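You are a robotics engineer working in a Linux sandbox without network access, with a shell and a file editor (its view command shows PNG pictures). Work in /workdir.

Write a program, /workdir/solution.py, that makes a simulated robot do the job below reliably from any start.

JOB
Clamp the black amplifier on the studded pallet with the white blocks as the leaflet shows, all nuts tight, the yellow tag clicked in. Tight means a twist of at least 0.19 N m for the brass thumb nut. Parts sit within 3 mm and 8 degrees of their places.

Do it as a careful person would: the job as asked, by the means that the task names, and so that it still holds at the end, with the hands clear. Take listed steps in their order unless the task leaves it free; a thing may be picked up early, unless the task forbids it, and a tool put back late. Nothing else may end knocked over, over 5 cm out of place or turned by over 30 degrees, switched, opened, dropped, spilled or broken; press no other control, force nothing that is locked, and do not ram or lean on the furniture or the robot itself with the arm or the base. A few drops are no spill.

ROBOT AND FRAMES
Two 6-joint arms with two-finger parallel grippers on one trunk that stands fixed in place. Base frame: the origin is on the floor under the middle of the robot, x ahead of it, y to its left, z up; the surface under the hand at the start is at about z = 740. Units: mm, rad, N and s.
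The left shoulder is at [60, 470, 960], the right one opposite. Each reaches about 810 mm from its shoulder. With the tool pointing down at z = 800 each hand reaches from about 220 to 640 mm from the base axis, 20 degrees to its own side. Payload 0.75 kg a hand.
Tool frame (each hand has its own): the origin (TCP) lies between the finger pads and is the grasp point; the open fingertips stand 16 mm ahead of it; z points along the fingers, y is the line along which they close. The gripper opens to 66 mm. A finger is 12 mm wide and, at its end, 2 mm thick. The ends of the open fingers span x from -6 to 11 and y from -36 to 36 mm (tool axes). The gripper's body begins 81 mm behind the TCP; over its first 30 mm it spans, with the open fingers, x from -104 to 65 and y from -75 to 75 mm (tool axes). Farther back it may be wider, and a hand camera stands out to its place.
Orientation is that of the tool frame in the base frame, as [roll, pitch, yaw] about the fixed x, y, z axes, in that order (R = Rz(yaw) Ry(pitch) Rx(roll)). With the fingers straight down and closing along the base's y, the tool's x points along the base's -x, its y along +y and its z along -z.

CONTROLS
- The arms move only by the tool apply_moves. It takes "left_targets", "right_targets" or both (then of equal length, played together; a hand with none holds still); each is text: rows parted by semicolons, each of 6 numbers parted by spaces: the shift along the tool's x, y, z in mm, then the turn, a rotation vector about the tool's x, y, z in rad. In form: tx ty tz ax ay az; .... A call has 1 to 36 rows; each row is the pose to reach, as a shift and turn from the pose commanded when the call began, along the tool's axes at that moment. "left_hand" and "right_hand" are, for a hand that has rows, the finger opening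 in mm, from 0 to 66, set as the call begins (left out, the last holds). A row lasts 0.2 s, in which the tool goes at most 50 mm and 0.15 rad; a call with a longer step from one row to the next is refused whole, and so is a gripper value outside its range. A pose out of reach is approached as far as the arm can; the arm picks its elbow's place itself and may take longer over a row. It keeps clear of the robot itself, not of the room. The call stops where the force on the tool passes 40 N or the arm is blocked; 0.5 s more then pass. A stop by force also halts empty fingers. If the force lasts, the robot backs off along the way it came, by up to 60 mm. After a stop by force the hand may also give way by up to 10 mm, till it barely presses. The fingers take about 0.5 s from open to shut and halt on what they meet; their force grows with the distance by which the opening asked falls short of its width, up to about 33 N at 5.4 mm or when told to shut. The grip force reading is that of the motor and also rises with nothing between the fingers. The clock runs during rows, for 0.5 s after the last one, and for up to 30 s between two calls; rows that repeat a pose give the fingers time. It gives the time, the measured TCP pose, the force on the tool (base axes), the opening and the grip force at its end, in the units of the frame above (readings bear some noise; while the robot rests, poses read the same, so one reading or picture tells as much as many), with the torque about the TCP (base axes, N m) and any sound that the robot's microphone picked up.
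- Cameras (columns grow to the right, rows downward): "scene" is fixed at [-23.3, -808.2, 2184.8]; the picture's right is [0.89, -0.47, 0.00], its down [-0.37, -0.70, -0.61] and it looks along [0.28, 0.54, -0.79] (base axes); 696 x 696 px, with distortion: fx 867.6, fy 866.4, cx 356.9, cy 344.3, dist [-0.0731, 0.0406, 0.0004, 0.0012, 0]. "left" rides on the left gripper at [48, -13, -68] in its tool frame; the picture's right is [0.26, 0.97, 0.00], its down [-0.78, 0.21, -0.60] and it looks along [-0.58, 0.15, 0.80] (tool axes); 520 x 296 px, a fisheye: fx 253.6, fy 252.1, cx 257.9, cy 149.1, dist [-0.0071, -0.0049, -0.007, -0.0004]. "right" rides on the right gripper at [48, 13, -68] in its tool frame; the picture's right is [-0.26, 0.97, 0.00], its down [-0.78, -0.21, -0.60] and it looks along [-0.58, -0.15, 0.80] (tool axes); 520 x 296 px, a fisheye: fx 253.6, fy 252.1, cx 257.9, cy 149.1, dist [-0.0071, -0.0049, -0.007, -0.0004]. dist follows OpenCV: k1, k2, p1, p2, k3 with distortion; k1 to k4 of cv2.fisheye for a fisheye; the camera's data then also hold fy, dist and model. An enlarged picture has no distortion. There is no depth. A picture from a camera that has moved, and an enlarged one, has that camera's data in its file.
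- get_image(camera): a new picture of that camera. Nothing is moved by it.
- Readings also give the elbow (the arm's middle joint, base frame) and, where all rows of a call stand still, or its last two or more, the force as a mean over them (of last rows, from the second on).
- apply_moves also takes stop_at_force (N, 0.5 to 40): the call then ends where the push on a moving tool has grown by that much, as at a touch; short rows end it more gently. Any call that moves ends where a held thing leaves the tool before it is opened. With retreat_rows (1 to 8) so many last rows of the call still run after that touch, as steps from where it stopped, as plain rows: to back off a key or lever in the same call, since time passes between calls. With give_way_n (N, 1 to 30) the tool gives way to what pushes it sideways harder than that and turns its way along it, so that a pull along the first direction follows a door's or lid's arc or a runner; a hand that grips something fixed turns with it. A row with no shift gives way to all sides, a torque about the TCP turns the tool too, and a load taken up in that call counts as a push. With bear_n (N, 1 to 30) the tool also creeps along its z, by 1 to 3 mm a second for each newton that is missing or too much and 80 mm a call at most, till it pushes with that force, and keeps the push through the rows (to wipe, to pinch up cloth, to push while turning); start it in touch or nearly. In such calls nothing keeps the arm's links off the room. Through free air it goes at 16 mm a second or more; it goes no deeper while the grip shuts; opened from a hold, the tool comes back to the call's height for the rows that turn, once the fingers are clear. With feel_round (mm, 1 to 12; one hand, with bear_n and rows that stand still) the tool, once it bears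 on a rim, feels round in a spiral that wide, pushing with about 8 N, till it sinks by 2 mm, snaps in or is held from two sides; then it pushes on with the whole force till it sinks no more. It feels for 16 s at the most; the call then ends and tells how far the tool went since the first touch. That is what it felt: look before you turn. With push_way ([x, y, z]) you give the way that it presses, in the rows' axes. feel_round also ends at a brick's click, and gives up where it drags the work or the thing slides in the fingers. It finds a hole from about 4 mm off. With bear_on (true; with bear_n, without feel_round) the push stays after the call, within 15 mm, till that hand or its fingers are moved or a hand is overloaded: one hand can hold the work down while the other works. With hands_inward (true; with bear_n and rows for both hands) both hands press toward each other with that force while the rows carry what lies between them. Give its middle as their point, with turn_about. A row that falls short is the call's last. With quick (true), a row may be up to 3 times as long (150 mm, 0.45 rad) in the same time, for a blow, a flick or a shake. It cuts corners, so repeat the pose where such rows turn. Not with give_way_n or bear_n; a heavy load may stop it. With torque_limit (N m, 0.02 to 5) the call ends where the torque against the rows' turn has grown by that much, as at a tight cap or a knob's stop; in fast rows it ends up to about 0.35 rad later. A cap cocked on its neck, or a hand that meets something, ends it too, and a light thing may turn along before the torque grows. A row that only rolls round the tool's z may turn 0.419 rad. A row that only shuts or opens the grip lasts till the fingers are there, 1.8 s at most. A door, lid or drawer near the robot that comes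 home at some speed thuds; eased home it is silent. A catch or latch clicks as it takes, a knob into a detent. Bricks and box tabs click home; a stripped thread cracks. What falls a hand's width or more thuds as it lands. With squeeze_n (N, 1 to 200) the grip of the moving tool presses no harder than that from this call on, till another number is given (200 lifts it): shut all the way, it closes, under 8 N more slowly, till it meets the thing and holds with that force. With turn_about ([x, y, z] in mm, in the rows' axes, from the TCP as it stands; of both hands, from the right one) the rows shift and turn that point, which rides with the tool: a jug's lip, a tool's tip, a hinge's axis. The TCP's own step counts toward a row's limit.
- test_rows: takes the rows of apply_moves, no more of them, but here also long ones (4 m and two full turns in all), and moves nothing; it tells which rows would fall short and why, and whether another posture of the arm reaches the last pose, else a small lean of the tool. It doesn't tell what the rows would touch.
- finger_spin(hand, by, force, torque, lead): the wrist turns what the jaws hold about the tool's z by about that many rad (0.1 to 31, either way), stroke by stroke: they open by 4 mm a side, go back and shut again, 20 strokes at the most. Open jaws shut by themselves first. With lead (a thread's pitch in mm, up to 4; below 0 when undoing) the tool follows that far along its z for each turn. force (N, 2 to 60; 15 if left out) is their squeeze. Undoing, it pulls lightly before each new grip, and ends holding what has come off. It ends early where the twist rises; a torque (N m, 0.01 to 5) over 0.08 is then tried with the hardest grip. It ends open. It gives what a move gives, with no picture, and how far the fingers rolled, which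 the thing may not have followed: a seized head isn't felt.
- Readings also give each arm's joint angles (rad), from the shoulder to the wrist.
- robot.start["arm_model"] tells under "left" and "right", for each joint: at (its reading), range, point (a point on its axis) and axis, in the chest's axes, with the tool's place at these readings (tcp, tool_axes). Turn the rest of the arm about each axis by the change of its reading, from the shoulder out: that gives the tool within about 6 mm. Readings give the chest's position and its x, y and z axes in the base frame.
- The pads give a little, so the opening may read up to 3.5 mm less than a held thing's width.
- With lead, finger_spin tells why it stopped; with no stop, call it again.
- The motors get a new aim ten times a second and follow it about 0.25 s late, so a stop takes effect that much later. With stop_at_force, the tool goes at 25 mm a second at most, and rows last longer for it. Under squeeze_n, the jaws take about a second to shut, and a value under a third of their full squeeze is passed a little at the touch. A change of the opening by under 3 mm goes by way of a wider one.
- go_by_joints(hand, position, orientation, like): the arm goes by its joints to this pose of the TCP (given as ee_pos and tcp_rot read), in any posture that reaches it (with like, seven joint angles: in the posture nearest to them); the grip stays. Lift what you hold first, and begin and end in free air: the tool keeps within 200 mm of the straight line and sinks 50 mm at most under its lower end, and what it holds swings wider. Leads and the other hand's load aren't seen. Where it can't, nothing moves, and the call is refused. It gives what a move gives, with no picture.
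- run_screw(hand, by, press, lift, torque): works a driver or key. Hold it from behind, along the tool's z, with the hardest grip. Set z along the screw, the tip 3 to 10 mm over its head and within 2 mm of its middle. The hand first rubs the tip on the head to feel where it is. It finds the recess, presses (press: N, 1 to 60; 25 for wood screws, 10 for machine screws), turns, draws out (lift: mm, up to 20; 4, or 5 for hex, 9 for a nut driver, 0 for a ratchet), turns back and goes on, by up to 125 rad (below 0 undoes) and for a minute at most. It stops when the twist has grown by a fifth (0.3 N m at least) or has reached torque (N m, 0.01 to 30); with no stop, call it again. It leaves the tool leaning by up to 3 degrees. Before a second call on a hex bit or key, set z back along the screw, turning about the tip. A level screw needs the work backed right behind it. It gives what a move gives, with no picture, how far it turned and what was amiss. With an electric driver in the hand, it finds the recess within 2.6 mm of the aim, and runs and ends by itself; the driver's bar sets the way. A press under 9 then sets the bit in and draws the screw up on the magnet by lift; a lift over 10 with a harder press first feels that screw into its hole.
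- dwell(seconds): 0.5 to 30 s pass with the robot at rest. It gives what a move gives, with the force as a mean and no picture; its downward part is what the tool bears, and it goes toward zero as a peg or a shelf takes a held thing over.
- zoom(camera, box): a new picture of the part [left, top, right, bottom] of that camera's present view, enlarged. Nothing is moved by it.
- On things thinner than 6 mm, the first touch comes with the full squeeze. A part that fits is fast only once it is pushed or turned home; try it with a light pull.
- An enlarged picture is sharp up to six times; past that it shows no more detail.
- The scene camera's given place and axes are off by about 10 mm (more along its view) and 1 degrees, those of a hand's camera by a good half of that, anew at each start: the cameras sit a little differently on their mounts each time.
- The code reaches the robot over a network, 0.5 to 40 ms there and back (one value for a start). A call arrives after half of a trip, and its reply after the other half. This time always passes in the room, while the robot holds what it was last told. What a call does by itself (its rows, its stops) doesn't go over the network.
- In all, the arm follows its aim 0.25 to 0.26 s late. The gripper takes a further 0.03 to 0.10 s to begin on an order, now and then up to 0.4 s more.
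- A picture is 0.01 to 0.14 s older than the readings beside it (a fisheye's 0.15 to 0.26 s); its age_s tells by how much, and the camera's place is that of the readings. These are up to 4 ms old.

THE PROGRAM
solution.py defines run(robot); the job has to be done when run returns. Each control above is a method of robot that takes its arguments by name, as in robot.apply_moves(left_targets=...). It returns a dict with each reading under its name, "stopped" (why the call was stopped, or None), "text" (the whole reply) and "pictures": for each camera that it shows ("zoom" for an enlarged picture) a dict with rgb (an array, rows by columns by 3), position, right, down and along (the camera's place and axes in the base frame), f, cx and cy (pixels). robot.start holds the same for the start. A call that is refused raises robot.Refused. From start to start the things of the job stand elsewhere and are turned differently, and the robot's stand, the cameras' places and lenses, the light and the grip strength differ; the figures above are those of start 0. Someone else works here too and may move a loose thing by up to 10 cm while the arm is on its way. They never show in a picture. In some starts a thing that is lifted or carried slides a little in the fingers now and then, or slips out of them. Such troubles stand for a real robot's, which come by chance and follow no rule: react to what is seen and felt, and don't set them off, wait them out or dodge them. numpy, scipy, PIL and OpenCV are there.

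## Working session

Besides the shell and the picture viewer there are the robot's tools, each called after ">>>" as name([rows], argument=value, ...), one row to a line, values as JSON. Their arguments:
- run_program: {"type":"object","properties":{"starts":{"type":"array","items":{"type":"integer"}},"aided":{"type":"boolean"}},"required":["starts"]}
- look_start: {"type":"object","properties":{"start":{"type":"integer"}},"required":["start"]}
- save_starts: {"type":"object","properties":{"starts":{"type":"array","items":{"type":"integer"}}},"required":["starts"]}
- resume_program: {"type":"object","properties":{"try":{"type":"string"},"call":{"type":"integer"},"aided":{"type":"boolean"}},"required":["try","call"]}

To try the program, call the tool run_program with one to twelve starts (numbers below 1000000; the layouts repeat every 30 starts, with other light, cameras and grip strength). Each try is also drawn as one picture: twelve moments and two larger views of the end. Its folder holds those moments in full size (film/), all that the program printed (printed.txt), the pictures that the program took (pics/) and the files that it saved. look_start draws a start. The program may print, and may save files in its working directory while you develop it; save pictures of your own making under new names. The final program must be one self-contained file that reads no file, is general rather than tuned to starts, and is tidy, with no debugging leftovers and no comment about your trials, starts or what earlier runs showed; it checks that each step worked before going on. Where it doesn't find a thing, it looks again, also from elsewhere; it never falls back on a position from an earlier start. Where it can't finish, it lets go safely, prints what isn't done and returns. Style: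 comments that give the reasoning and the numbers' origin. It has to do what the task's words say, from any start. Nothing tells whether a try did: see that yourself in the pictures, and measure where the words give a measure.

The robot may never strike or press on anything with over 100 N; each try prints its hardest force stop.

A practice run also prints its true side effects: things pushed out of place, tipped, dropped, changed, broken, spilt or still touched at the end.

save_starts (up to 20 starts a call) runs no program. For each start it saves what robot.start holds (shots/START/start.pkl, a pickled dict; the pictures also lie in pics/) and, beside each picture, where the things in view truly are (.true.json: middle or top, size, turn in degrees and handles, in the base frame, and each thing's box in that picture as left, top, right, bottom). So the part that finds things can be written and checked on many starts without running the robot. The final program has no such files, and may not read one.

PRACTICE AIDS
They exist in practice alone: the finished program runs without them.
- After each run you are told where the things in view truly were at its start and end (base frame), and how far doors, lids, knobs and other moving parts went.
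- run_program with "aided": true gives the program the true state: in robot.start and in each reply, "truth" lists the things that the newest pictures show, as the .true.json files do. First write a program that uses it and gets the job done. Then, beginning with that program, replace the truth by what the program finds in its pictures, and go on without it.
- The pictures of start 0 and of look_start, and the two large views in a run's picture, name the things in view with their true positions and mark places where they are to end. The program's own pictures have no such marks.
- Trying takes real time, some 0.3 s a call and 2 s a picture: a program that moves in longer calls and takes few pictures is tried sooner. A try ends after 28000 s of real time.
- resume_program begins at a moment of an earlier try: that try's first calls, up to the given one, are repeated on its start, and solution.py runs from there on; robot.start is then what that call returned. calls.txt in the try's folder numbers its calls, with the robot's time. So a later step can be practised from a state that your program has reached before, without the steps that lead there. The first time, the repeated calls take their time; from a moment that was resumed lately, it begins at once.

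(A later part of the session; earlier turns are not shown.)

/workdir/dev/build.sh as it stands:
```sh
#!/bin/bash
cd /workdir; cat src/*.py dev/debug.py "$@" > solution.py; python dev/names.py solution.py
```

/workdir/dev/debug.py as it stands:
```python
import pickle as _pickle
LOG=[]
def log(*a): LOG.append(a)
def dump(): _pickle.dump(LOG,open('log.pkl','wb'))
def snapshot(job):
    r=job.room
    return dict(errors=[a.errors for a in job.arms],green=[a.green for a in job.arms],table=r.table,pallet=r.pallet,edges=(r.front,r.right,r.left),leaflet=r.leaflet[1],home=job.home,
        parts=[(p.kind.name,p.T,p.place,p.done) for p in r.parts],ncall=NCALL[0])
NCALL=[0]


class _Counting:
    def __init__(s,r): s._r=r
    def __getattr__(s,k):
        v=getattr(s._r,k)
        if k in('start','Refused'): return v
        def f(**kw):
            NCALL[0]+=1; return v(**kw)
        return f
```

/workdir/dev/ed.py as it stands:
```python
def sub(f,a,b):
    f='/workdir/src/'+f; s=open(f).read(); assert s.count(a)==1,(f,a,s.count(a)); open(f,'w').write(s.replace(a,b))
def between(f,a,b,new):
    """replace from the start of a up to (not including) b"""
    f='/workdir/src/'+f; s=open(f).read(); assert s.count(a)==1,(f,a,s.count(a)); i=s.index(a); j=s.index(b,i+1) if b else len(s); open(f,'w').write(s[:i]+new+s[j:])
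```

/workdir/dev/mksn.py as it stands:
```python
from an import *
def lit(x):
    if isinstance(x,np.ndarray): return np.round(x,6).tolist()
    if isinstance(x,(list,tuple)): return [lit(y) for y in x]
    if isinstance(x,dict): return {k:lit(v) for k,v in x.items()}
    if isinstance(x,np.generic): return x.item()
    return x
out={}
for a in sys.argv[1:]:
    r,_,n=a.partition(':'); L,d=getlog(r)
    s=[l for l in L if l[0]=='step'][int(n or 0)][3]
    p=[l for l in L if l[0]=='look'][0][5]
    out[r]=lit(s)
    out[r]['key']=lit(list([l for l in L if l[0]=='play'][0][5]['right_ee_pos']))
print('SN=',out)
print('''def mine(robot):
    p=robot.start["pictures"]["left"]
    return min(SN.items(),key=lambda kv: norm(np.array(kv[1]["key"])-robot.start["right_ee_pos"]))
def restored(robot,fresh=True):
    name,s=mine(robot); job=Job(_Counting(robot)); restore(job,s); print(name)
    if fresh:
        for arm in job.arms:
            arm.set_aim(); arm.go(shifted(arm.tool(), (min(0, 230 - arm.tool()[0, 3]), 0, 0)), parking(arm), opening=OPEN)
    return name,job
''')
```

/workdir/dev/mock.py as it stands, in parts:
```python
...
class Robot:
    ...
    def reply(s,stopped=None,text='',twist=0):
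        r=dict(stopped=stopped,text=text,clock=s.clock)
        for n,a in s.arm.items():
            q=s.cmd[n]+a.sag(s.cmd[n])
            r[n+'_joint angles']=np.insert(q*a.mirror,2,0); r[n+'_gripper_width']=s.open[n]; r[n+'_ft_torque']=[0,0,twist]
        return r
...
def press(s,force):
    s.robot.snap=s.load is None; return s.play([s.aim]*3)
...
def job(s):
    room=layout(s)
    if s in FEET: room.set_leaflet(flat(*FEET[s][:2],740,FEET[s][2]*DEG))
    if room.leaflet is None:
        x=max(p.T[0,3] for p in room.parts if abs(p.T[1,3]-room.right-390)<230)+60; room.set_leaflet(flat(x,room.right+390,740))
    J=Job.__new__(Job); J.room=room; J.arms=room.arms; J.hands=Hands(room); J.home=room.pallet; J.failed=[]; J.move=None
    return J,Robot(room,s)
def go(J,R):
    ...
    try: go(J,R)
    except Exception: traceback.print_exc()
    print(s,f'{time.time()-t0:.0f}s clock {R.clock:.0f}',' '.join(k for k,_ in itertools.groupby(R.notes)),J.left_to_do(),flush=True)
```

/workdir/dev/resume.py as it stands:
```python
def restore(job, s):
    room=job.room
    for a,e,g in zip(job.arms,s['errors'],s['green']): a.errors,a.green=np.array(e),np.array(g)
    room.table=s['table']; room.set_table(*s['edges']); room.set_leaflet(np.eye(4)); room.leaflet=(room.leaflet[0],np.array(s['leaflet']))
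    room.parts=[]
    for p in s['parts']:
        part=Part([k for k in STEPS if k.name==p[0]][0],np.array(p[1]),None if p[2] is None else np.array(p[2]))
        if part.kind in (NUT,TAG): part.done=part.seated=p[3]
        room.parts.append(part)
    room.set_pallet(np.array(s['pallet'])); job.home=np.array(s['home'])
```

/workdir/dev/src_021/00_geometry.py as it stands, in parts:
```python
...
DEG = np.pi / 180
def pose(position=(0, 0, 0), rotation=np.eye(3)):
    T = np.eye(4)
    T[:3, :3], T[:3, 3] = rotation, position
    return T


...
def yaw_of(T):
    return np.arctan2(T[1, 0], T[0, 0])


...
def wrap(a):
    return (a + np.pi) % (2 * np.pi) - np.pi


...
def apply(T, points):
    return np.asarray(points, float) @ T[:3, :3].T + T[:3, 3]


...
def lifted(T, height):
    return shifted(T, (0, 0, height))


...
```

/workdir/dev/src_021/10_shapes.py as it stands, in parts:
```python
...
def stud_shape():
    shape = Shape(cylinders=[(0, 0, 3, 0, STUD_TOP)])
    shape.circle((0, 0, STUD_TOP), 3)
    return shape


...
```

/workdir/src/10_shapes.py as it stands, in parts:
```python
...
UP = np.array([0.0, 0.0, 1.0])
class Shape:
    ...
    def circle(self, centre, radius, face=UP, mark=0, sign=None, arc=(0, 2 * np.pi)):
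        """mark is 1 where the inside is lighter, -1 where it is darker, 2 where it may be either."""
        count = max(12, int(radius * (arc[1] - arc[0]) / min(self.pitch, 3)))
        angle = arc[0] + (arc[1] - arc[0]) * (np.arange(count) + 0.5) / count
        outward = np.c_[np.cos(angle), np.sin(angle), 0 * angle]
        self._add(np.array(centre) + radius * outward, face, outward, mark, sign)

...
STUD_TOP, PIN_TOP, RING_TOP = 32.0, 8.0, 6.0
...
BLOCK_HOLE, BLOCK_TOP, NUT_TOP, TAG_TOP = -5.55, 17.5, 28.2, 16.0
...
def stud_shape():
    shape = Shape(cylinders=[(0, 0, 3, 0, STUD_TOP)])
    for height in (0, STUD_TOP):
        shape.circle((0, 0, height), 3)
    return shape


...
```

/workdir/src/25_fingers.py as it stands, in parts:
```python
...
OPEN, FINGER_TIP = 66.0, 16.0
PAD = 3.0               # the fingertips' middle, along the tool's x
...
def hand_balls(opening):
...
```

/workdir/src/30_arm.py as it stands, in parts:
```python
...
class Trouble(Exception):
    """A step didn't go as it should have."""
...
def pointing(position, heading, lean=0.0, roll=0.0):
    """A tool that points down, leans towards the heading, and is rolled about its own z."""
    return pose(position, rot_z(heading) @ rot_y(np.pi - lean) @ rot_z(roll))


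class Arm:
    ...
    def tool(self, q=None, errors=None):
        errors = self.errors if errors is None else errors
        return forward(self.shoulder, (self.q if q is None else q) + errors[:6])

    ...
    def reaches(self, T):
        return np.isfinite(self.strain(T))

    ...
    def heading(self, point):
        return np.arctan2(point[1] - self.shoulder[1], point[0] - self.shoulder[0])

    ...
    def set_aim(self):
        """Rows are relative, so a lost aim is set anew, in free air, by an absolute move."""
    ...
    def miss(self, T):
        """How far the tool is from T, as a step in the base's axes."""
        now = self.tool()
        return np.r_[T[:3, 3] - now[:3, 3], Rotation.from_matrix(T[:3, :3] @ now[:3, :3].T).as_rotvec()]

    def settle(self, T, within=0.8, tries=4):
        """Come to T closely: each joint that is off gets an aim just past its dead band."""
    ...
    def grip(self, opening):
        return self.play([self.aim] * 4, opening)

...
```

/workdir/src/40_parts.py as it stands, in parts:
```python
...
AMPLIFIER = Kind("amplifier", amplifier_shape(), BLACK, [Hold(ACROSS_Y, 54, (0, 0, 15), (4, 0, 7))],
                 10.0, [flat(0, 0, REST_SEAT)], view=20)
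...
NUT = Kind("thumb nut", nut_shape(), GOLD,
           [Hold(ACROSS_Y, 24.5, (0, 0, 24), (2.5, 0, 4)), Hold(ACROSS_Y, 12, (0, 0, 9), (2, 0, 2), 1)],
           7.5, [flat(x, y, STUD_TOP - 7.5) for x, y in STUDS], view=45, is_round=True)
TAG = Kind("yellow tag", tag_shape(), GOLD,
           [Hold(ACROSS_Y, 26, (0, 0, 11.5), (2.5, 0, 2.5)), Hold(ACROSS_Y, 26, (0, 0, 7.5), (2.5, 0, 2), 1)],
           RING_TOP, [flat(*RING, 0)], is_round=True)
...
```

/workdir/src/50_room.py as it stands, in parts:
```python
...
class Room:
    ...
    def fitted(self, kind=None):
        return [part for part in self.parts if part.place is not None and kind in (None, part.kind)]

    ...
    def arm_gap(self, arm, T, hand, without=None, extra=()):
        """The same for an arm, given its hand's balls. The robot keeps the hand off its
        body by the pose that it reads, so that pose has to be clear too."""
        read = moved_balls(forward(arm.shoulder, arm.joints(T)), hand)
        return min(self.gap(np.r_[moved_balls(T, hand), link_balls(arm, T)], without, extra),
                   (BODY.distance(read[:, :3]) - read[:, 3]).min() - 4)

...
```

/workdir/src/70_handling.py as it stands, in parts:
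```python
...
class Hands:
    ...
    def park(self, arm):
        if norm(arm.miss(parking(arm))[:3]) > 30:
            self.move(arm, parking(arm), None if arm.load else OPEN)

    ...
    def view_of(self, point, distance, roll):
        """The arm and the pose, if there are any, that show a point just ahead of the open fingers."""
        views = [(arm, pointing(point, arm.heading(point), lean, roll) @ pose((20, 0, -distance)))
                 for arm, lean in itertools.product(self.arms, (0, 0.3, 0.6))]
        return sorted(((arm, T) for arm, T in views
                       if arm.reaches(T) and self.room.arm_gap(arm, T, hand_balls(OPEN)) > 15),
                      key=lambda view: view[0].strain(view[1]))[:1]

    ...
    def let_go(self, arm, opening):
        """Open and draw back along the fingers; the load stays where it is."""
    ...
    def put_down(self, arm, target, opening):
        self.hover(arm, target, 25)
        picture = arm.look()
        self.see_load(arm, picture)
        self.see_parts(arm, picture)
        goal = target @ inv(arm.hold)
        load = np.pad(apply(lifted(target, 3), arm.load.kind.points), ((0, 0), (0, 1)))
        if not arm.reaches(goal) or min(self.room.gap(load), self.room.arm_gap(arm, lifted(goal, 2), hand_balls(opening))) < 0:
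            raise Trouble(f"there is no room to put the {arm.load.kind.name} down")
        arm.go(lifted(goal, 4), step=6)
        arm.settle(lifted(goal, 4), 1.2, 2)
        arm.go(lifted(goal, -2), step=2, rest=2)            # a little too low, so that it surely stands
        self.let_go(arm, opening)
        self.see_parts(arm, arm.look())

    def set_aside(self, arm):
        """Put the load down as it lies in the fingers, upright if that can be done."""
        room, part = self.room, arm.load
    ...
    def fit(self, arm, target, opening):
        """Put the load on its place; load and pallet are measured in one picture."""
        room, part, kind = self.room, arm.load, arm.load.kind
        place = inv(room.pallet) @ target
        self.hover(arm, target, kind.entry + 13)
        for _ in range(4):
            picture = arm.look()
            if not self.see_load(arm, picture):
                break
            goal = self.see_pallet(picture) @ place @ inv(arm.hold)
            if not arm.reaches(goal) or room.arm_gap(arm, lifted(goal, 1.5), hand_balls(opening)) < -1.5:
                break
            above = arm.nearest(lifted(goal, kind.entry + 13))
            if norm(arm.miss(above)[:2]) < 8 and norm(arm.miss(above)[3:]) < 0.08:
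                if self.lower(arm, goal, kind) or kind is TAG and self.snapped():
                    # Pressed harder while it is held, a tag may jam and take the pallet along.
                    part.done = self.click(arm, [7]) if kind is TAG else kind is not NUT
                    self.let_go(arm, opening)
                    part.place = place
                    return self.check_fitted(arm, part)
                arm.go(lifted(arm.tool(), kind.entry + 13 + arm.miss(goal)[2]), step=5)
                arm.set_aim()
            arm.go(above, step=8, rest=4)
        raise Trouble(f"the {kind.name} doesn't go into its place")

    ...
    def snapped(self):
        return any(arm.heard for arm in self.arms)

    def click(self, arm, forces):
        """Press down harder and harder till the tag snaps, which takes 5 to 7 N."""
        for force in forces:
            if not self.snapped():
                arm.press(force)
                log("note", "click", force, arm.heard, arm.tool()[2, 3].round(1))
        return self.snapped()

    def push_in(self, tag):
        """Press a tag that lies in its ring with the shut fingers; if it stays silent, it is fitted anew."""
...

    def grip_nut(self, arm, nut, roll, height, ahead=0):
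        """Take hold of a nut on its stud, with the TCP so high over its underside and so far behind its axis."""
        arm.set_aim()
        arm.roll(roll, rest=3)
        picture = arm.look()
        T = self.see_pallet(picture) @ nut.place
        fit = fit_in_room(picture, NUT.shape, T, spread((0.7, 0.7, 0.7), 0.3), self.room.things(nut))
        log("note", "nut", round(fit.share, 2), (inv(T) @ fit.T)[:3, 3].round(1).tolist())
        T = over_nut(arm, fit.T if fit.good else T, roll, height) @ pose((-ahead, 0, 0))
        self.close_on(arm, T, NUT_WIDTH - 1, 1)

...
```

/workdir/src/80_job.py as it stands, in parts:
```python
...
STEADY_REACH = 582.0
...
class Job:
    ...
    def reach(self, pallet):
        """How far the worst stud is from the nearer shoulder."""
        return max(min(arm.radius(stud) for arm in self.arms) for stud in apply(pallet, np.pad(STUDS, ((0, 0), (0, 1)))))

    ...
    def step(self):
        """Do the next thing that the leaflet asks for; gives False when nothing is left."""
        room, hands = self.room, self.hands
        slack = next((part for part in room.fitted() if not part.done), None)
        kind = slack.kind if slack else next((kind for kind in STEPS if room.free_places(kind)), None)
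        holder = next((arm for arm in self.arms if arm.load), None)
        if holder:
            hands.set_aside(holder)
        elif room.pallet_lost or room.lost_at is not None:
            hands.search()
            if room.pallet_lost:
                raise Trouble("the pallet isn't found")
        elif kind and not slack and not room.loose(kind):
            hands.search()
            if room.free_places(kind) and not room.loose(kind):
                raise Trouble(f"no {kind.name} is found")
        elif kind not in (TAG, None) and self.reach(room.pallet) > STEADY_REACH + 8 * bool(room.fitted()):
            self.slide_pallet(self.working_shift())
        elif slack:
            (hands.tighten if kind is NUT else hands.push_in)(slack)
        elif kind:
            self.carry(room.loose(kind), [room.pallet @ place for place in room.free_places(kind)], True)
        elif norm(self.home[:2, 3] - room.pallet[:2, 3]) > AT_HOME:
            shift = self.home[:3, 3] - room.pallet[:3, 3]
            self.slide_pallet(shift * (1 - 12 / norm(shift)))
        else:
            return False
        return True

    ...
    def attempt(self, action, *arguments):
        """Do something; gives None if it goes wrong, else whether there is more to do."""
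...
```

```bash
cd /workdir/dev; cat > /tmp/e.py <<'EOF'
from ed import *
sub('10_shapes.py','''    for height in (0, STUD_TOP):
        shape.circle((0, 0, height), 3)
''','''    shape.circle((0, 0, STUD_TOP), 3)
    shape.circle((0, 0, 0), 3, face=-UP)
''')
EOF
PYTHONPATH=. python /tmp/e.py; (timeout 560 python mock.py $(seq 0 2 29) > /tmp/m0.txt 2>&1 & timeout 560 python mock.py $(seq 1 2 29) > /tmp/m1.txt 2>&1; wait); cat /tmp/m0.txt /tmp/m1.txt | cut -c1-420
```

```text
0 21s clock 1523 rL0/0 aL8/8 bR15/15 bR0/0> bL0/0 bR0/0> bL0/0 bR22/22> bR0/0> bL8/8 nR8/8 T nR22/22 T nR30/30 T nL30/30 T tL8/8 []
2 17s clock 1351 rL0/0 rL15/15 aL0/0 bR0/0 bR8/8 bR0/0 bR15/15> bL0/0 nR0/0 T nR0/0 T nR15/15 T nR22/22 T tL15/15 []
4 20s clock 1464 rL0/0> rR0/0 rL0/0> rR0/0 aL0/0> aR30/30 bR0/0 bR8/8 nR0/0 T nR0/0 T nR0/0 T nR8/8 T tL0/0> tR8/8 []
Traceback (most recent call last):
  File "/workdir/dev/mock.py", line 105, in <module>
    try: go(J,R)
         ~~^^^^^
  File "/workdir/dev/mock.py", line 95, in go
    if not J.step(): break
           ~~~~~~^^
  File "/workdir/src/80_job.py", line 138, in step
    self.slide_pallet(shift * (1 - 12 / norm(shift)))
    ~~~~~~~~~~~~~~~~~^^^^^^^^^^^^^^^^^^^^^^^^^^^^^^^^
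  File "/workdir/src/80_job.py", line 95, in slide_pallet
    self.hands.drag(shift / np.ceil(norm(shift) / 50), yaw_of(self.home))
    ~~~~~~~~~~~~~~~^^^^^^^^^^^^^^^^^^^^^^^^^^^^^^^^^^^^^^^^^^^^^^^^^^^^^^
  File "/workdir/dev/mock.py", line 81, in drag
    _drag(s,shift,yaw); s.arms[0].robot.notes.append(f"D{shift[:2].round().astype(int).tolist()}{wrap(yaw_of(s.room.pallet)-yaw)/DEG:.0f}")
    ~~~~~^^^^^^^^^^^^^
  File "/workdir/src/70_handling.py", line 416, in drag
    for handle in is_clamped * room.fitted(AMPLIFIER) + studs:
                  ~~~~~~~~~~~^~~~~~~~~~~~~~~~~~~~~~~~
TypeError: can't multiply sequence by non-int of type 'numpy.bool'
6 32s clock 1565 D[-25, 10]2 D[-20, 0]5 rL0/0 rL22/22> rL0/0 aL0/0 bR8/8 bR22/22 bR0/0> bL15/15 bR0/0> bL15/15 nR0/0 T nR15/15 T nR15/15 T nR45/45> nL15/15 T tL22/22 ['sliding the pallet back']
8 27s clock 1562 D[-30, 0]-4 rL0/0 rL0/0> rR0/0 aL0/0 bR0/0 bR8/8 bR22/22 nR8/8 T nR22/22 T nR38/38> nL0/0 T nR45/45> nR0/0 T tL15/15 !!the tag doesn't click in tR0/0 !!the tag doesn't click in tR0/0 !!the tag doesn't click in tR0/0 !!the tag doesn't click in ['fitting a yellow tag', 'sliding the pallet back']
Traceback (most recent call last):
  File "/workdir/dev/mock.py", line 105, in <module>
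    try: go(J,R)
         ~~^^^^^
  File "/workdir/dev/mock.py", line 95, in go
    if not J.step(): break
           ~~~~~~^^
  File "/workdir/src/80_job.py", line 138, in step
    self.slide_pallet(shift * (1 - 12 / norm(shift)))
    ~~~~~~~~~~~~~~~~~^^^^^^^^^^^^^^^^^^^^^^^^^^^^^^^^
  File "/workdir/src/80_job.py", line 95, in slide_pallet
    self.hands.drag(shift / np.ceil(norm(shift) / 50), yaw_of(self.home))
    ~~~~~~~~~~~~~~~^^^^^^^^^^^^^^^^^^^^^^^^^^^^^^^^^^^^^^^^^^^^^^^^^^^^^^
  File "/workdir/dev/mock.py", line 81, in drag
    _drag(s,shift,yaw); s.arms[0].robot.notes.append(f"D{shift[:2].round().astype(int).tolist()}{wrap(yaw_of(s.room.pallet)-yaw)/DEG:.0f}")
    ~~~~~^^^^^^^^^^^^^
  File "/workdir/src/70_handling.py", line 416, in drag
    for handle in is_clamped * room.fitted(AMPLIFIER) + studs:
                  ~~~~~~~~~~~^~~~~~~~~~~~~~~~~~~~~~~~
TypeError: can't multiply sequence by non-int of type 'numpy.bool'
10 36s clock 1702 D[-25, 30]-1 rL0/0 ~rL22/22> rR0/0 aL0/0 bR0/0 bR0/0> bL15/15 bR0/0> bL15/15 bR15/15> bL15/15 !!the white block doesn't go into its place bL22/22> bL0/0 nR8/8 T nR22/22 T nR22/22 T nL38/38> nL8/8 T tL0/0 ['sliding the pallet back']
12 31s clock 1645 rL0/0 rL45/45> rR0/0> rL0/0 aL0/0 bR8/8 bR22/22 bR8/8> bR0/0> bL15/15 bR45/45> bR0/0> bL8/8 nR0/0 T nR15/15 T nR22/22 T nR0/0> nL8/8 T tL15/15 []
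Traceback (most recent call last):
  File "/workdir/dev/mock.py", line 105, in <module>
    try: go(J,R)
         ~~^^^^^
  File "/workdir/dev/mock.py", line 95, in go
    if not J.step(): break
           ~~~~~~^^
  File "/workdir/src/80_job.py", line 138, in step
    self.slide_pallet(shift * (1 - 12 / norm(shift)))
    ~~~~~~~~~~~~~~~~~^^^^^^^^^^^^^^^^^^^^^^^^^^^^^^^^
  File "/workdir/src/80_job.py", line 95, in slide_pallet
    self.hands.drag(shift / np.ceil(norm(shift) / 50), yaw_of(self.home))
    ~~~~~~~~~~~~~~~^^^^^^^^^^^^^^^^^^^^^^^^^^^^^^^^^^^^^^^^^^^^^^^^^^^^^^
  File "/workdir/dev/mock.py", line 81, in drag
    _drag(s,shift,yaw); s.arms[0].robot.notes.append(f"D{shift[:2].round().astype(int).tolist()}{wrap(yaw_of(s.room.pallet)-yaw)/DEG:.0f}")
    ~~~~~^^^^^^^^^^^^^
  File "/workdir/src/70_handling.py", line 416, in drag
    for handle in is_clamped * room.fitted(AMPLIFIER) + studs:
                  ~~~~~~~~~~~^~~~~~~~~~~~~~~~~~~~~~~~
TypeError: can't multiply sequence by non-int of type 'numpy.bool'
14 21s clock 1545 D[-35, -20]-2 rL0/0 rL0/0> rR0/0 aL38/38> aL15/15 bR0/0 bR30/30> bL8/8 nR0/0 T nR0/0 T nR0/0 T nR45/45> nL15/15 T tL0/0> tR15/15 ['sliding the pallet back']
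Traceback (most recent call last):
  File "/workdir/dev/mock.py", line 105, in <module>
    try: go(J,R)
         ~~^^^^^
  File "/workdir/dev/mock.py", line 95, in go
    if not J.step(): break
           ~~~~~~^^
  File "/workdir/src/80_job.py", line 138, in step
    self.slide_pallet(shift * (1 - 12 / norm(shift)))
    ~~~~~~~~~~~~~~~~~^^^^^^^^^^^^^^^^^^^^^^^^^^^^^^^^
  File "/workdir/src/80_job.py", line 95, in slide_pallet
    self.hands.drag(shift / np.ceil(norm(shift) / 50), yaw_of(self.home))
    ~~~~~~~~~~~~~~~^^^^^^^^^^^^^^^^^^^^^^^^^^^^^^^^^^^^^^^^^^^^^^^^^^^^^^
  File "/workdir/dev/mock.py", line 81, in drag
    _drag(s,shift,yaw); s.arms[0].robot.notes.append(f"D{shift[:2].round().astype(int).tolist()}{wrap(yaw_of(s.room.pallet)-yaw)/DEG:.0f}")
    ~~~~~^^^^^^^^^^^^^
  File "/workdir/src/70_handling.py", line 416, in drag
    for handle in is_clamped * room.fitted(AMPLIFIER) + studs:
                  ~~~~~~~~~~~^~~~~~~~~~~~~~~~~~~~~~~~
TypeError: can't multiply sequence by non-int of type 'numpy.bool'
16 33s clock 1649 rL0/0 bR0/0 nR0/0 D[-45, -7]6 D[-42, -10]2 D[-35, 0]-3 rL0/0 rL15/15 aL0/0 bR0/0 bR8/8 bR8/8> bR8/8 ~bR15/15> bL8/8 nR0/0 T nR0/0 T nR0/0 T nR15/15 T tL15/15 !!the tag doesn't click in tR0/0 ['sliding the pallet back']
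18 35s clock 1660 rL0/0 ~rL8/8> rL0/0 aL8/8 bR8/8 bR0/0> bR8/8> bL8/8 bR22/22> bR8/8> bL8/8 bR30/30> bL8/8 nR0/0 T nR15/15 T nR22/22 T nR0/0> nL15/15 T tL0/0 []
Traceback (most recent call last):
  File "/workdir/dev/mock.py", line 105, in <module>
    try: go(J,R)
         ~~^^^^^
  File "/workdir/dev/mock.py", line 95, in go
    if not J.step(): break
           ~~~~~~^^
  File "/workdir/src/80_job.py", line 138, in step
    self.slide_pallet(shift * (1 - 12 / norm(shift)))
    ~~~~~~~~~~~~~~~~~^^^^^^^^^^^^^^^^^^^^^^^^^^^^^^^^
  File "/workdir/src/80_job.py", line 95, in slide_pallet
    self.hands.drag(shift / np.ceil(norm(shift) / 50), yaw_of(self.home))
    ~~~~~~~~~~~~~~~^^^^^^^^^^^^^^^^^^^^^^^^^^^^^^^^^^^^^^^^^^^^^^^^^^^^^^
  File "/workdir/dev/mock.py", line 81, in drag
    _drag(s,shift,yaw); s.arms[0].robot.notes.append(f"D{shift[:2].round().astype(int).tolist()}{wrap(yaw_of(s.room.pallet)-yaw)/DEG:.0f}")
    ~~~~~^^^^^^^^^^^^^
  File "/workdir/src/70_handling.py", line 416, in drag
    for handle in is_clamped * room.fitted(AMPLIFIER) + studs:
                  ~~~~~~~~~~~^~~~~~~~~~~~~~~~~~~~~~~~
TypeError: can't multiply sequence by non-int of type 'numpy.bool'
20 16s clock 1412 D[-25, -10]-2 rL0/0 rL15/15 aL0/0 bR0/0 bR8/8 bR15/15 bR8/8> bR8/8 nR0/0 T nR0/0 T nR8/8 T nR22/22 T tL15/15 !!the tag doesn't click in tR0/0 ['sliding the pallet back']
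22 23s clock 1624 bL0/0 D[-45, 0]6 bR0/0 D[-22, -20]4 D[-15, -10]2 rL0/0 rL15/15 aL0/0 bR0/0 bL0/0 bR0/0> bL15/15 nR0/0 T nR0/0 T nR0/0 T nR15/15 T tL22/22 !!the tag doesn't click in tL0/0 !!the tag doesn't click in tL0/0 !!the tag doesn't click in tL0/0 !!the tag doesn't click in ['fitting a yellow tag', 'sliding the pallet back']
Traceback (most recent call last):
  File "/workdir/dev/mock.py", line 105, in <module>
    try: go(J,R)
         ~~^^^^^
  File "/workdir/dev/mock.py", line 95, in go
    if not J.step(): break
           ~~~~~~^^
  File "/workdir/src/80_job.py", line 138, in step
    self.slide_pallet(shift * (1 - 12 / norm(shift)))
    ~~~~~~~~~~~~~~~~~^^^^^^^^^^^^^^^^^^^^^^^^^^^^^^^^
  File "/workdir/src/80_job.py", line 95, in slide_pallet
    self.hands.drag(shift / np.ceil(norm(shift) / 50), yaw_of(self.home))
    ~~~~~~~~~~~~~~~^^^^^^^^^^^^^^^^^^^^^^^^^^^^^^^^^^^^^^^^^^^^^^^^^^^^^^
  File "/workdir/dev/mock.py", line 81, in drag
    _drag(s,shift,yaw); s.arms[0].robot.notes.append(f"D{shift[:2].round().astype(int).tolist()}{wrap(yaw_of(s.room.pallet)-yaw)/DEG:.0f}")
    ~~~~~^^^^^^^^^^^^^
  File "/workdir/src/70_handling.py", line 416, in drag
    for handle in is_clamped * room.fitted(AMPLIFIER) + studs:
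                  ~~~~~~~~~~~^~~~~~~~~~~~~~~~~~~~~~~~
TypeError: can't multiply sequence by non-int of type 'numpy.bool'
24 20s clock 1382 D[-20, -20]0 rL0/0 rL8/8 aL0/0 bR0/0 bR8/8 bR22/22 nR0/0 T nR0/0 T nR0/0 T nR15/15 T tR38/38> tR0/0 ['sliding the pallet back']
26 16s clock 1331 rL0/0 rL15/15 aL0/0 bR0/0 bR22/22 nR0/0 T nL22/22 T nR22/22 T nR22/22 T tL15/15 []
28 34s clock 1607 D[-38, 5]-4 D[-40, 0]2 rL0/0 rL0/0> rR0/0 aL0/0 bR0/0 bR22/22 bR8/8> bL8/8 bR15/15> bR0/0 nR0/0 T nR0/0 T nR8/8 T nR22/22 T tL8/8 !!the tag doesn't click in tR8/8 !!the tag doesn't click in tR8/8 !!the tag doesn't click in tR8/8 !!the tag doesn't click in ['fitting a yellow tag', 'sliding the pallet back']
Traceback (most recent call last):
  File "/workdir/dev/mock.py", line 105, in <module>
    try: go(J,R)
         ~~^^^^^
  File "/workdir/dev/mock.py", line 95, in go
    if not J.step(): break
           ~~~~~~^^
  File "/workdir/src/80_job.py", line 138, in step
    self.slide_pallet(shift * (1 - 12 / norm(shift)))
    ~~~~~~~~~~~~~~~~~^^^^^^^^^^^^^^^^^^^^^^^^^^^^^^^^
  File "/workdir/src/80_job.py", line 95, in slide_pallet
    self.hands.drag(shift / np.ceil(norm(shift) / 50), yaw_of(self.home))
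    ~~~~~~~~~~~~~~~^^^^^^^^^^^^^^^^^^^^^^^^^^^^^^^^^^^^^^^^^^^^^^^^^^^^^^
  File "/workdir/dev/mock.py", line 81, in drag
    _drag(s,shift,yaw); s.arms[0].robot.notes.append(f"D{shift[:2].round().astype(int).tolist()}{wrap(yaw_of(s.room.pallet)-yaw)/DEG:.0f}")
    ~~~~~^^^^^^^^^^^^^
  File "/workdir/src/70_handling.py", line 416, in drag
    for handle in is_clamped * room.fitted(AMPLIFIER) + studs:
                  ~~~~~~~~~~~^~~~~~~~~~~~~~~~~~~~~~~~
TypeError: can't multiply sequence by non-int of type 'numpy.bool'
1 51s clock 1390 D[-30, -10]5 rL0/0 rL15/15 aL0/0 bR0/0 bR0/0> bL0/0 bR0/0 nR0/0 T nR0/0 T nR22/22 T nR22/22 T tL22/22 ['sliding the pallet back']
3 26s clock 1540 rL8/8 rL0/0> rL8/8> rR15/15 aL22/22 bR0/0 bR15/15> bL8/8 nR0/0 T nR0/0 T nR8/8 T nR0/0 T tR15/15 !!the tag doesn't click in tR0/0 !!the tag doesn't click in tR0/0 !!the tag doesn't click in tR0/0 !!the tag doesn't click in ['fitting a yellow tag']
Traceback (most recent call last):
  File "/workdir/dev/mock.py", line 105, in <module>
    try: go(J,R)
         ~~^^^^^
  File "/workdir/dev/mock.py", line 95, in go
    if not J.step(): break
           ~~~~~~^^
  File "/workdir/src/80_job.py", line 138, in step
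    self.slide_pallet(shift * (1 - 12 / norm(shift)))
    ~~~~~~~~~~~~~~~~~^^^^^^^^^^^^^^^^^^^^^^^^^^^^^^^^
  File "/workdir/src/80_job.py", line 95, in slide_pallet
    self.hands.drag(shift / np.ceil(norm(shift) / 50), yaw_of(self.home))
    ~~~~~~~~~~~~~~~^^^^^^^^^^^^^^^^^^^^^^^^^^^^^^^^^^^^^^^^^^^^^^^^^^^^^^
  File "/workdir/dev/mock.py", line 81, in drag
    _drag(s,shift,yaw); s.arms[0].robot.notes.append(f"D{shift[:2].round().astype(int).tolist()}{wrap(yaw_of(s.room.pallet)-yaw)/DEG:.0f}")
    ~~~~~^^^^^^^^^^^^^
  File "/workdir/src/70_handling.py", line 416, in drag
    for handle in is_clamped * room.fitted(AMPLIFIER) + studs:
                  ~~~~~~~~~~~^~~~~~~~~~~~~~~~~~~~~~~~
TypeError: can't multiply sequence by non-int of type 'numpy.bool'
5 26s clock 1547 D[-20, 10]1 rL0/0 rL15/15 aL8/8 bR15/15 bR0/0> bL8/8 bR0/0> bL8/8 bR0/0> bL8/8 nR15/15 T nL22/22 T nR0/0> nL8/8 T nR8/8> nL8/8 T tL0/0 ['sliding the pallet back']
Traceback (most recent call last):
  File "/workdir/dev/mock.py", line 105, in <module>
    try: go(J,R)
         ~~^^^^^
  File "/workdir/dev/mock.py", line 95, in go
    if not J.step(): break
           ~~~~~~^^
  File "/workdir/src/80_job.py", line 138, in step
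    self.slide_pallet(shift * (1 - 12 / norm(shift)))
    ~~~~~~~~~~~~~~~~~^^^^^^^^^^^^^^^^^^^^^^^^^^^^^^^^
  File "/workdir/src/80_job.py", line 95, in slide_pallet
    self.hands.drag(shift / np.ceil(norm(shift) / 50), yaw_of(self.home))
    ~~~~~~~~~~~~~~~^^^^^^^^^^^^^^^^^^^^^^^^^^^^^^^^^^^^^^^^^^^^^^^^^^^^^^
  File "/workdir/dev/mock.py", line 81, in drag
    _drag(s,shift,yaw); s.arms[0].robot.notes.append(f"D{shift[:2].round().astype(int).tolist()}{wrap(yaw_of(s.room.pallet)-yaw)/DEG:.0f}")
    ~~~~~^^^^^^^^^^^^^
  File "/workdir/src/70_handling.py", line 416, in drag
    for handle in is_clamped * room.fitted(AMPLIFIER) + studs:
                  ~~~~~~~~~~~^~~~~~~~~~~~~~~~~~~~~~~~
TypeError: can't multiply sequence by non-int of type 'numpy.bool'
7 18s clock 1389 D[-30, 0]-4 D[-30, 0]0 rL0/0 rL15/15 aL0/0 bR0/0 bR8/8 bR15/15 nR0/0 T nR0/0 T nR8/8 T nR45/45> nL0/0 T tL15/15 ['sliding the pallet back']
Traceback (most recent call last):
  File "/workdir/dev/mock.py", line 105, in <module>
    try: go(J,R)
         ~~^^^^^
  File "/workdir/dev/mock.py", line 95, in go
    if not J.step(): break
           ~~~~~~^^
  File "/workdir/src/80_job.py", line 138, in step
    self.slide_pallet(shift * (1 - 12 / norm(shift)))
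    ~~~~~~~~~~~~~~~~~^^^^^^^^^^^^^^^^^^^^^^^^^^^^^^^^
  File "/workdir/src/80_job.py", line 95, in slide_pallet
    self.hands.drag(shift / np.ceil(norm(shift) / 50), yaw_of(self.home))
    ~~~~~~~~~~~~~~~^^^^^^^^^^^^^^^^^^^^^^^^^^^^^^^^^^^^^^^^^^^^^^^^^^^^^^
  File "/workdir/dev/mock.py", line 81, in drag
    _drag(s,shift,yaw); s.arms[0].robot.notes.append(f"D{shift[:2].round().astype(int).tolist()}{wrap(yaw_of(s.room.pallet)-yaw)/DEG:.0f}")
    ~~~~~^^^^^^^^^^^^^
  File "/workdir/src/70_handling.py", line 416, in drag
    for handle in is_clamped * room.fitted(AMPLIFIER) + studs:
                  ~~~~~~~~~~~^~~~~~~~~~~~~~~~~~~~~~~~
TypeError: can't multiply sequence by non-int of type 'numpy.bool'
9 28s clock 1626 D[-20, 20]-0 rL0/0 rL15/15> rL15/15 aL0/0 bR22/22 bR0/0> bL0/0 bR8/8> bL8/8 bR22/22> bL0/0 nR15/15 T nR0/0> nL8/8 T nR30/30 T nL45/45> nL8/8 T tL22/22 ['sliding the pallet back']
Traceback (most recent call last):
  File "/workdir/dev/mock.py", line 105, in <module>
    try: go(J,R)
         ~~^^^^^
  File "/workdir/dev/mock.py", line 95, in go
    if not J.step(): break
           ~~~~~~^^
  File "/workdir/src/80_job.py", line 138, in step
    self.slide_pallet(shift * (1 - 12 / norm(shift)))
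    ~~~~~~~~~~~~~~~~~^^^^^^^^^^^^^^^^^^^^^^^^^^^^^^^^
  File "/workdir/src/80_job.py", line 95, in slide_pallet
    self.hands.drag(shift / np.ceil(norm(shift) / 50), yaw_of(self.home))
    ~~~~~~~~~~~~~~~^^^^^^^^^^^^^^^^^^^^^^^^^^^^^^^^^^^^^^^^^^^^^^^^^^^^^^
  File "/workdir/dev/mock.py", line 81, in drag
    _drag(s,shift,yaw); s.arms[0].robot.notes.append(f"D{shift[:2].round().astype(int).tolist()}{wrap(yaw_of(s.room.pallet)-yaw)/DEG:.0f}")
    ~~~~~^^^^^^^^^^^^^
  File "/workdir/src/70_handling.py", line 416, in drag
    for handle in is_clamped * room.fitted(AMPLIFIER) + studs:
                  ~~~~~~~~~~~^~~~~~~~~~~~~~~~~~~~~~~~
TypeError: can't multiply sequence by non-int of type 'numpy.bool'
11 21s clock 1451 D[-38, 0]-5 D[-35, 5]-0 rL0/0 rL15/15 aL0/0 bR0/0 bR8/8 ~bR38/38> bL0/0 nR0/0 T nR8/8 T nR15/15 T nR45/45> nL8/8 T tL15/15 ['sliding the pallet back']
Traceback (most recent call last):
  File "/workdir/dev/mock.py", line 105, in <module>
    try: go(J,R)
         ~~^^^^^
  File "/workdir/dev/mock.py", line 95, in go
    if not J.step(): break
           ~~~~~~^^
  File "/workdir/src/80_job.py", line 138, in step
    self.slide_pallet(shift * (1 - 12 / norm(shift)))
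    ~~~~~~~~~~~~~~~~~^^^^^^^^^^^^^^^^^^^^^^^^^^^^^^^^
  File "/workdir/src/80_job.py", line 95, in slide_pallet
    self.hands.drag(shift / np.ceil(norm(shift) / 50), yaw_of(self.home))
    ~~~~~~~~~~~~~~~^^^^^^^^^^^^^^^^^^^^^^^^^^^^^^^^^^^^^^^^^^^^^^^^^^^^^^
  File "/workdir/dev/mock.py", line 81, in drag
    _drag(s,shift,yaw); s.arms[0].robot.notes.append(f"D{shift[:2].round().astype(int).tolist()}{wrap(yaw_of(s.room.pallet)-yaw)/DEG:.0f}")
    ~~~~~^^^^^^^^^^^^^
  File "/workdir/src/70_handling.py", line 416, in drag
    for handle in is_clamped * room.fitted(AMPLIFIER) + studs:
                  ~~~~~~~~~~~^~~~~~~~~~~~~~~~~~~~~~~~
TypeError: can't multiply sequence by non-int of type 'numpy.bool'
13 28s clock 1496 rL0/0 bR0/0 D[-42, 10]-6 D[-38, 15]-2 D[-25, 0]2 rL0/0 rL15/15 aL0/0 bR0/0 bR15/15 bR22/22> bL0/0 bR8/8 nR0/0 T nR0/0 T nR8/8 T nR15/15 T tL22/22 ['sliding the pallet back']
15 20s clock 1545 D[-35, -5]-4 D[-25, 0]0 rL0/0 rL0/0> rR0/0 aL8/8 bR0/0 bR8/8 nR0/0 T nR0/0 T nR15/15 T nR38/38> nR15/15 T tR22/22 !!the tag doesn't click in tR0/0 !!the tag doesn't click in tR0/0 !!the tag doesn't click in tR0/0 !!the tag doesn't click in ['fitting a yellow tag', 'sliding the pallet back']
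Traceback (most recent call last):
  File "/workdir/dev/mock.py", line 105, in <module>
    try: go(J,R)
         ~~^^^^^
  File "/workdir/dev/mock.py", line 95, in go
    if not J.step(): break
           ~~~~~~^^
  File "/workdir/src/80_job.py", line 138, in step
    self.slide_pallet(shift * (1 - 12 / norm(shift)))
    ~~~~~~~~~~~~~~~~~^^^^^^^^^^^^^^^^^^^^^^^^^^^^^^^^
  File "/workdir/src/80_job.py", line 95, in slide_pallet
    self.hands.drag(shift / np.ceil(norm(shift) / 50), yaw_of(self.home))
    ~~~~~~~~~~~~~~~^^^^^^^^^^^^^^^^^^^^^^^^^^^^^^^^^^^^^^^^^^^^^^^^^^^^^^
  File "/workdir/dev/mock.py", line 81, in drag
    _drag(s,shift,yaw); s.arms[0].robot.notes.append(f"D{shift[:2].round().astype(int).tolist()}{wrap(yaw_of(s.room.pallet)-yaw)/DEG:.0f}")
    ~~~~~^^^^^^^^^^^^^
  File "/workdir/src/70_handling.py", line 416, in drag
    for handle in is_clamped * room.fitted(AMPLIFIER) + studs:
                  ~~~~~~~~~~~^~~~~~~~~~~~~~~~~~~~~~~~
TypeError: can't multiply sequence by non-int of type 'numpy.bool'
17 22s clock 1420 D[-22, -15]-1 D[-10, -10]-1 rL0/0 rL0/0> rR0/0 aL22/22 bR0/0 nR0/0 T nR0/0 T nR0/0 T nR8/8 T tL0/0> tR15/15 ['sliding the pallet back']
19 41s clock 1582 D[-20, -20]1 rL0/0 rR38/38> rR0/0 aL15/15 bR0/0 bR15/15> bL8/8 bR22/22> bR0/0 nR0/0 T nR0/0 T nR8/8 T nR8/8 T tR22/22 !!the tag doesn't click in tR0/0 !!the tag doesn't click in tR0/0 !!the tag doesn't click in tR0/0 !!the tag doesn't click in ['fitting a yellow tag', 'sliding the pallet back']
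21 22s clock 1557 rL0/0 aL8/8 bR8/8 bR0/0> bL15/15 bR15/15> bL8/8 bR15/15> bL15/15 nR8/8 T nR22/22 T nR8/8> nL8/8 T nL30/30 T tL0/0 []
Traceback (most recent call last):
  File "/workdir/dev/mock.py", line 105, in <module>
    try: go(J,R)
         ~~^^^^^
  File "/workdir/dev/mock.py", line 95, in go
    if not J.step(): break
           ~~~~~~^^
  File "/workdir/src/80_job.py", line 138, in step
    self.slide_pallet(shift * (1 - 12 / norm(shift)))
    ~~~~~~~~~~~~~~~~~^^^^^^^^^^^^^^^^^^^^^^^^^^^^^^^^
  File "/workdir/src/80_job.py", line 95, in slide_pallet
    self.hands.drag(shift / np.ceil(norm(shift) / 50), yaw_of(self.home))
    ~~~~~~~~~~~~~~~^^^^^^^^^^^^^^^^^^^^^^^^^^^^^^^^^^^^^^^^^^^^^^^^^^^^^^
  File "/workdir/dev/mock.py", line 81, in drag
    _drag(s,shift,yaw); s.arms[0].robot.notes.append(f"D{shift[:2].round().astype(int).tolist()}{wrap(yaw_of(s.room.pallet)-yaw)/DEG:.0f}")
    ~~~~~^^^^^^^^^^^^^
  File "/workdir/src/70_handling.py", line 416, in drag
    for handle in is_clamped * room.fitted(AMPLIFIER) + studs:
                  ~~~~~~~~~~~^~~~~~~~~~~~~~~~~~~~~~~~
TypeError: can't multiply sequence by non-int of type 'numpy.bool'
23 17s clock 1437 D[-22, -20]-0 D[-15, -10]-1 rL0/0 rL8/8> rR0/0 aL22/22 bR0/0 bR15/15 nR0/0 T nR0/0 T nR15/15 T nL38/38 T tL0/0> tR15/15 ['sliding the pallet back']
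Traceback (most recent call last):
  File "/workdir/dev/mock.py", line 105, in <module>
    try: go(J,R)
         ~~^^^^^
  File "/workdir/dev/mock.py", line 95, in go
    if not J.step(): break
           ~~~~~~^^
  File "/workdir/src/80_job.py", line 138, in step
    self.slide_pallet(shift * (1 - 12 / norm(shift)))
    ~~~~~~~~~~~~~~~~~^^^^^^^^^^^^^^^^^^^^^^^^^^^^^^^^
  File "/workdir/src/80_job.py", line 95, in slide_pallet
    self.hands.drag(shift / np.ceil(norm(shift) / 50), yaw_of(self.home))
    ~~~~~~~~~~~~~~~^^^^^^^^^^^^^^^^^^^^^^^^^^^^^^^^^^^^^^^^^^^^^^^^^^^^^^
  File "/workdir/dev/mock.py", line 81, in drag
    _drag(s,shift,yaw); s.arms[0].robot.notes.append(f"D{shift[:2].round().astype(int).tolist()}{wrap(yaw_of(s.room.pallet)-yaw)/DEG:.0f}")
    ~~~~~^^^^^^^^^^^^^
  File "/workdir/src/70_handling.py", line 416, in drag
    for handle in is_clamped * room.fitted(AMPLIFIER) + studs:
                  ~~~~~~~~~~~^~~~~~~~~~~~~~~~~~~~~~~~
TypeError: can't multiply sequence by non-int of type 'numpy.bool'
25 20s clock 1473 D[-15, 10]1 rL0/0 rL15/15 aL0/0 bR0/0 bR8/8 bR15/15> bR8/8 bR30/30> bL0/0 nR0/0 T nR0/0 T nR30/30 T nR38/38> nR8/8 T tL15/15 ['sliding the pallet back']
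27 14s clock 1383 rL0/0 rL8/8> rR15/15 aL22/22 bR0/0 bR8/8 bR0/0 nR0/0 T nR0/0 T nR0/0 T nR15/15 T tL8/8> tR0/0 []
29 26s clock 1615 rL0/0 aL0/0 bR0/0> bL8/8 bR8/8> bR0/0> bR8/8 bR15/15> bL8/8 bR15/15> bL8/8 nR8/8 T nL15/15 T nR0/0> nL8/8 T nR0/0> nL8/8 T tL15/15 []
```

```bash
cd /workdir/dev; cat > /tmp/e.py <<'EOF'
from ed import *
sub('70_handling.py','''        for handle in is_clamped * room.fitted(AMPLIFIER) + studs:''','''        for handle in (room.fitted(AMPLIFIER) if is_clamped else []) + studs:''')
EOF
PYTHONPATH=. python /tmp/e.py; sed -i 's/except Exception: traceback.print_exc()/except Exception: R.notes.append("CRASH "+traceback.format_exc()[-300:])/' mock.py
cat > /tmp/d.py <<'EOF'
from mock import *
for s in (3,8,22,19):
    J,R=job(s); room=J.room; go(J,R)
    p=apply(room.pallet@TAG.places[0],TAG.middle); print(s,p)
    for arm in room.arms:
        for lean in (0,.3,.6):
            T=pointing(p,arm.heading(p),lean,0)@pose((20,0,-75)); print(arm.name,lean,arm.reaches(T),room.arm_gap(arm,T,hand_balls(OPEN)).round(),end='; ')
    print()
EOF
PYTHONPATH=.:$PYTHONPATH timeout 300 python /tmp/d.py
```

```text
3 [ 281.96 -217.    760.35]
left 0 False -40.0; left 0.3 False -38.0; left 0.6 True -48.0; right 0 True 8.0; right 0.3 True -12.0; right 0.6 False -34.0; 
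8 [ 282.01 -106.7   760.35]
left 0 False 17.0; left 0.3 True -1.0; left 0.6 True -24.0; right 0 True 16.0; right 0.3 True -4.0; right 0.6 False -25.0; 
22 [271.18  60.56 760.35]
left 0 True 7.0; left 0.3 True -9.0; left 0.6 False -35.0; right 0 True 8.0; right 0.3 True -8.0; right 0.6 False -25.0; 
19 [ 273.26 -177.06  760.35]
left 0 False 10.0; left 0.3 True -4.0; left 0.6 True -23.0; right 0 True 8.0; right 0.3 True -10.0; right 0.6 False -28.0; 
```

```bash
cd /workdir/dev; cat > /tmp/e.py <<'EOF'
from ed import *
sub('70_handling.py','''                    # Pressed harder while it is held, a tag may jam and take the pallet along.
                    part.done = self.click(arm, [7]) if kind is TAG else kind is not NUT
                    self.let_go(arm, opening)
                    part.place = place
''','''                    self.let_go(arm, opening)
                    part.place = place
                    if kind is TAG and not self.snapped():
                        self.push_in(arm, apply(goal @ arm.hold, TAG_TOP * UP), opening)
''')
between('70_handling.py','    def click(self, arm, forces):','    def grip_nut(','''    def push_in(self, arm, top, opening):
        """Press the tag down with the shut fingers, harder and harder; it snaps at 5 to 7 N.
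        Pressed while it is held, it might jam and take the pallet along."""
        T = pose(top, arm.tool()[:3, :3]) @ pose((-PAD, 0, -FINGER_TIP))
        arm.set_aim()
        arm.grip(0)
        arm.go(lifted(T, 7), step=8)
        arm.settle(lifted(T, 7))
        arm.go(T, step=2)
        for force in (6, 10, 15, 20):
            if not self.snapped():
                arm.press(force)
                log("note", "click", force, arm.heard, arm.miss(T)[:3].round(1).tolist())
        self.let_go(arm, 0)
        arm.grip(opening)

    def check_tag(self, tag):
        """A tag that lies in its ring and hasn't snapped is taken out and fitted anew."""
        tag.done = self.snapped()
        if not tag.done:
            tag.place = None
            raise Trouble("the tag hasn't clicked in")

''')
sub('80_job.py','hands.push_in)(slack)','hands.check_tag)(slack)')
sub('70_handling.py','hand_balls(OPEN)) > 15),','hand_balls(OPEN)) > 6),')
EOF
PYTHONPATH=. python /tmp/e.py; (timeout 560 python mock.py $(seq 0 2 29) > /tmp/m0.txt 2>&1 & timeout 560 python mock.py $(seq 1 2 29) > /tmp/m1.txt 2>&1; wait); cat /tmp/m0.txt /tmp/m1.txt | sed -E 's/ [~]?[rabnt][LR][0-9]+\/[0-9]+>?//g; s/ T//g' | cut -c1-400
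```

```text
0 25s clock 1519 []
2 17s clock 1339 []
4 29s clock 1459 []
6 25s clock 1585 D[-25, 10]2 D[-20, 0]5 D[28, -7]5 []
8 21s clock 1473 D[-30, 0]-4 D[29, 2]-4 []
10 34s clock 1726 D[-25, 30]-1 !!the white block doesn't go into its place D[27, -29]-1 []
12 36s clock 1641 []
14 24s clock 1566 D[-35, -20]-2 D[35, 21]-2 []
16 33s clock 1682 D[-45, -7]6 D[-42, -10]2 D[-35, 0]-3 D[47, 7]-3 D[40, 7]-3 D[26, 3]-3 []
18 41s clock 1656 []
20 20s clock 1385 D[-25, -10]-2 D[25, 11]-3 []
22 28s clock 1542 D[-45, 0]6 D[-22, -20]4 D[-15, -10]2 D[33, 12]2 D[27, 9]2 []
24 24s clock 1411 D[-20, -20]0 D[22, 21]0 []
26 22s clock 1318 []
28 38s clock 1542 D[-38, 5]-4 D[-40, 0]2 D[43, -3]2 D[29, -3]2 []
1 41s clock 1404 D[-30, -10]5 D[28, 7]5 []
3 25s clock 1420 []
5 25s clock 1571 D[-20, 10]1 D[21, -10]1 []
7 20s clock 1425 D[-30, 0]-4 D[-30, 0]0 D[35, 0]0 D[21, -1]0 []
9 26s clock 1647 D[-20, 20]-0 D[21, -19]-0 []
11 22s clock 1496 D[-38, 0]-5 D[-35, 5]-0 D[41, -3]-1 D[27, -1]-1 []
13 34s clock 1571 D[-42, 10]-6 D[-38, 15]-2 D[-25, 0]2 D[41, -10]3 D[34, -9]3 D[21, -5]3 []
15 18s clock 1461 D[-35, -5]-4 D[-25, 0]0 D[35, 3]-0 D[22, 3]-0 []
17 17s clock 1443 D[-22, -15]-1 D[-10, -10]-1 D[22, 16]-2 []
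19 48s clock 1492 D[-20, -20]1 D[22, 19]0 []
21 31s clock 1546 []
23 24s clock 1481 D[-22, -20]-0 D[-15, -10]-1 D[25, 18]-1 D[14, 12]-1 []
25 26s clock 1494 D[-15, 10]1 D[16, -10]1 []
27 17s clock 1379 []
29 36s clock 1611 []
```

```bash
cd /workdir/dev; cat > exp_drag.py <<'EOF'
def run(robot):
    try: experiment(robot)
    finally: dump()
def experiment(robot):
    name,job=restored(robot); room,hands=job.room,job.hands
    for _ in range(7):
        if job.reach(room.pallet)<=STEADY_REACH: break
        log("step",job.arms[0].reply["clock"],job.arms[1].reply["clock"],snapshot(job))
        job.move=None; before=room.pallet
        if job.attempt(job.step) is None: job.attempt(job.recover)
        print((room.pallet-before)[:2,3].round(1),(wrap(yaw_of(room.pallet)-yaw_of(job.home))/DEG).round(1),job.reach(room.pallet).round())
    for a in job.arms: hands.park(a)
EOF
python mksn.py 023_start66 023_start69 023_start70 023_start71 023_start73 023_start74 023_start76 023_start82 > sn.py; ./build.sh dev/resume.py dev/sn.py dev/exp_drag.py
```

```text
(no output)
```

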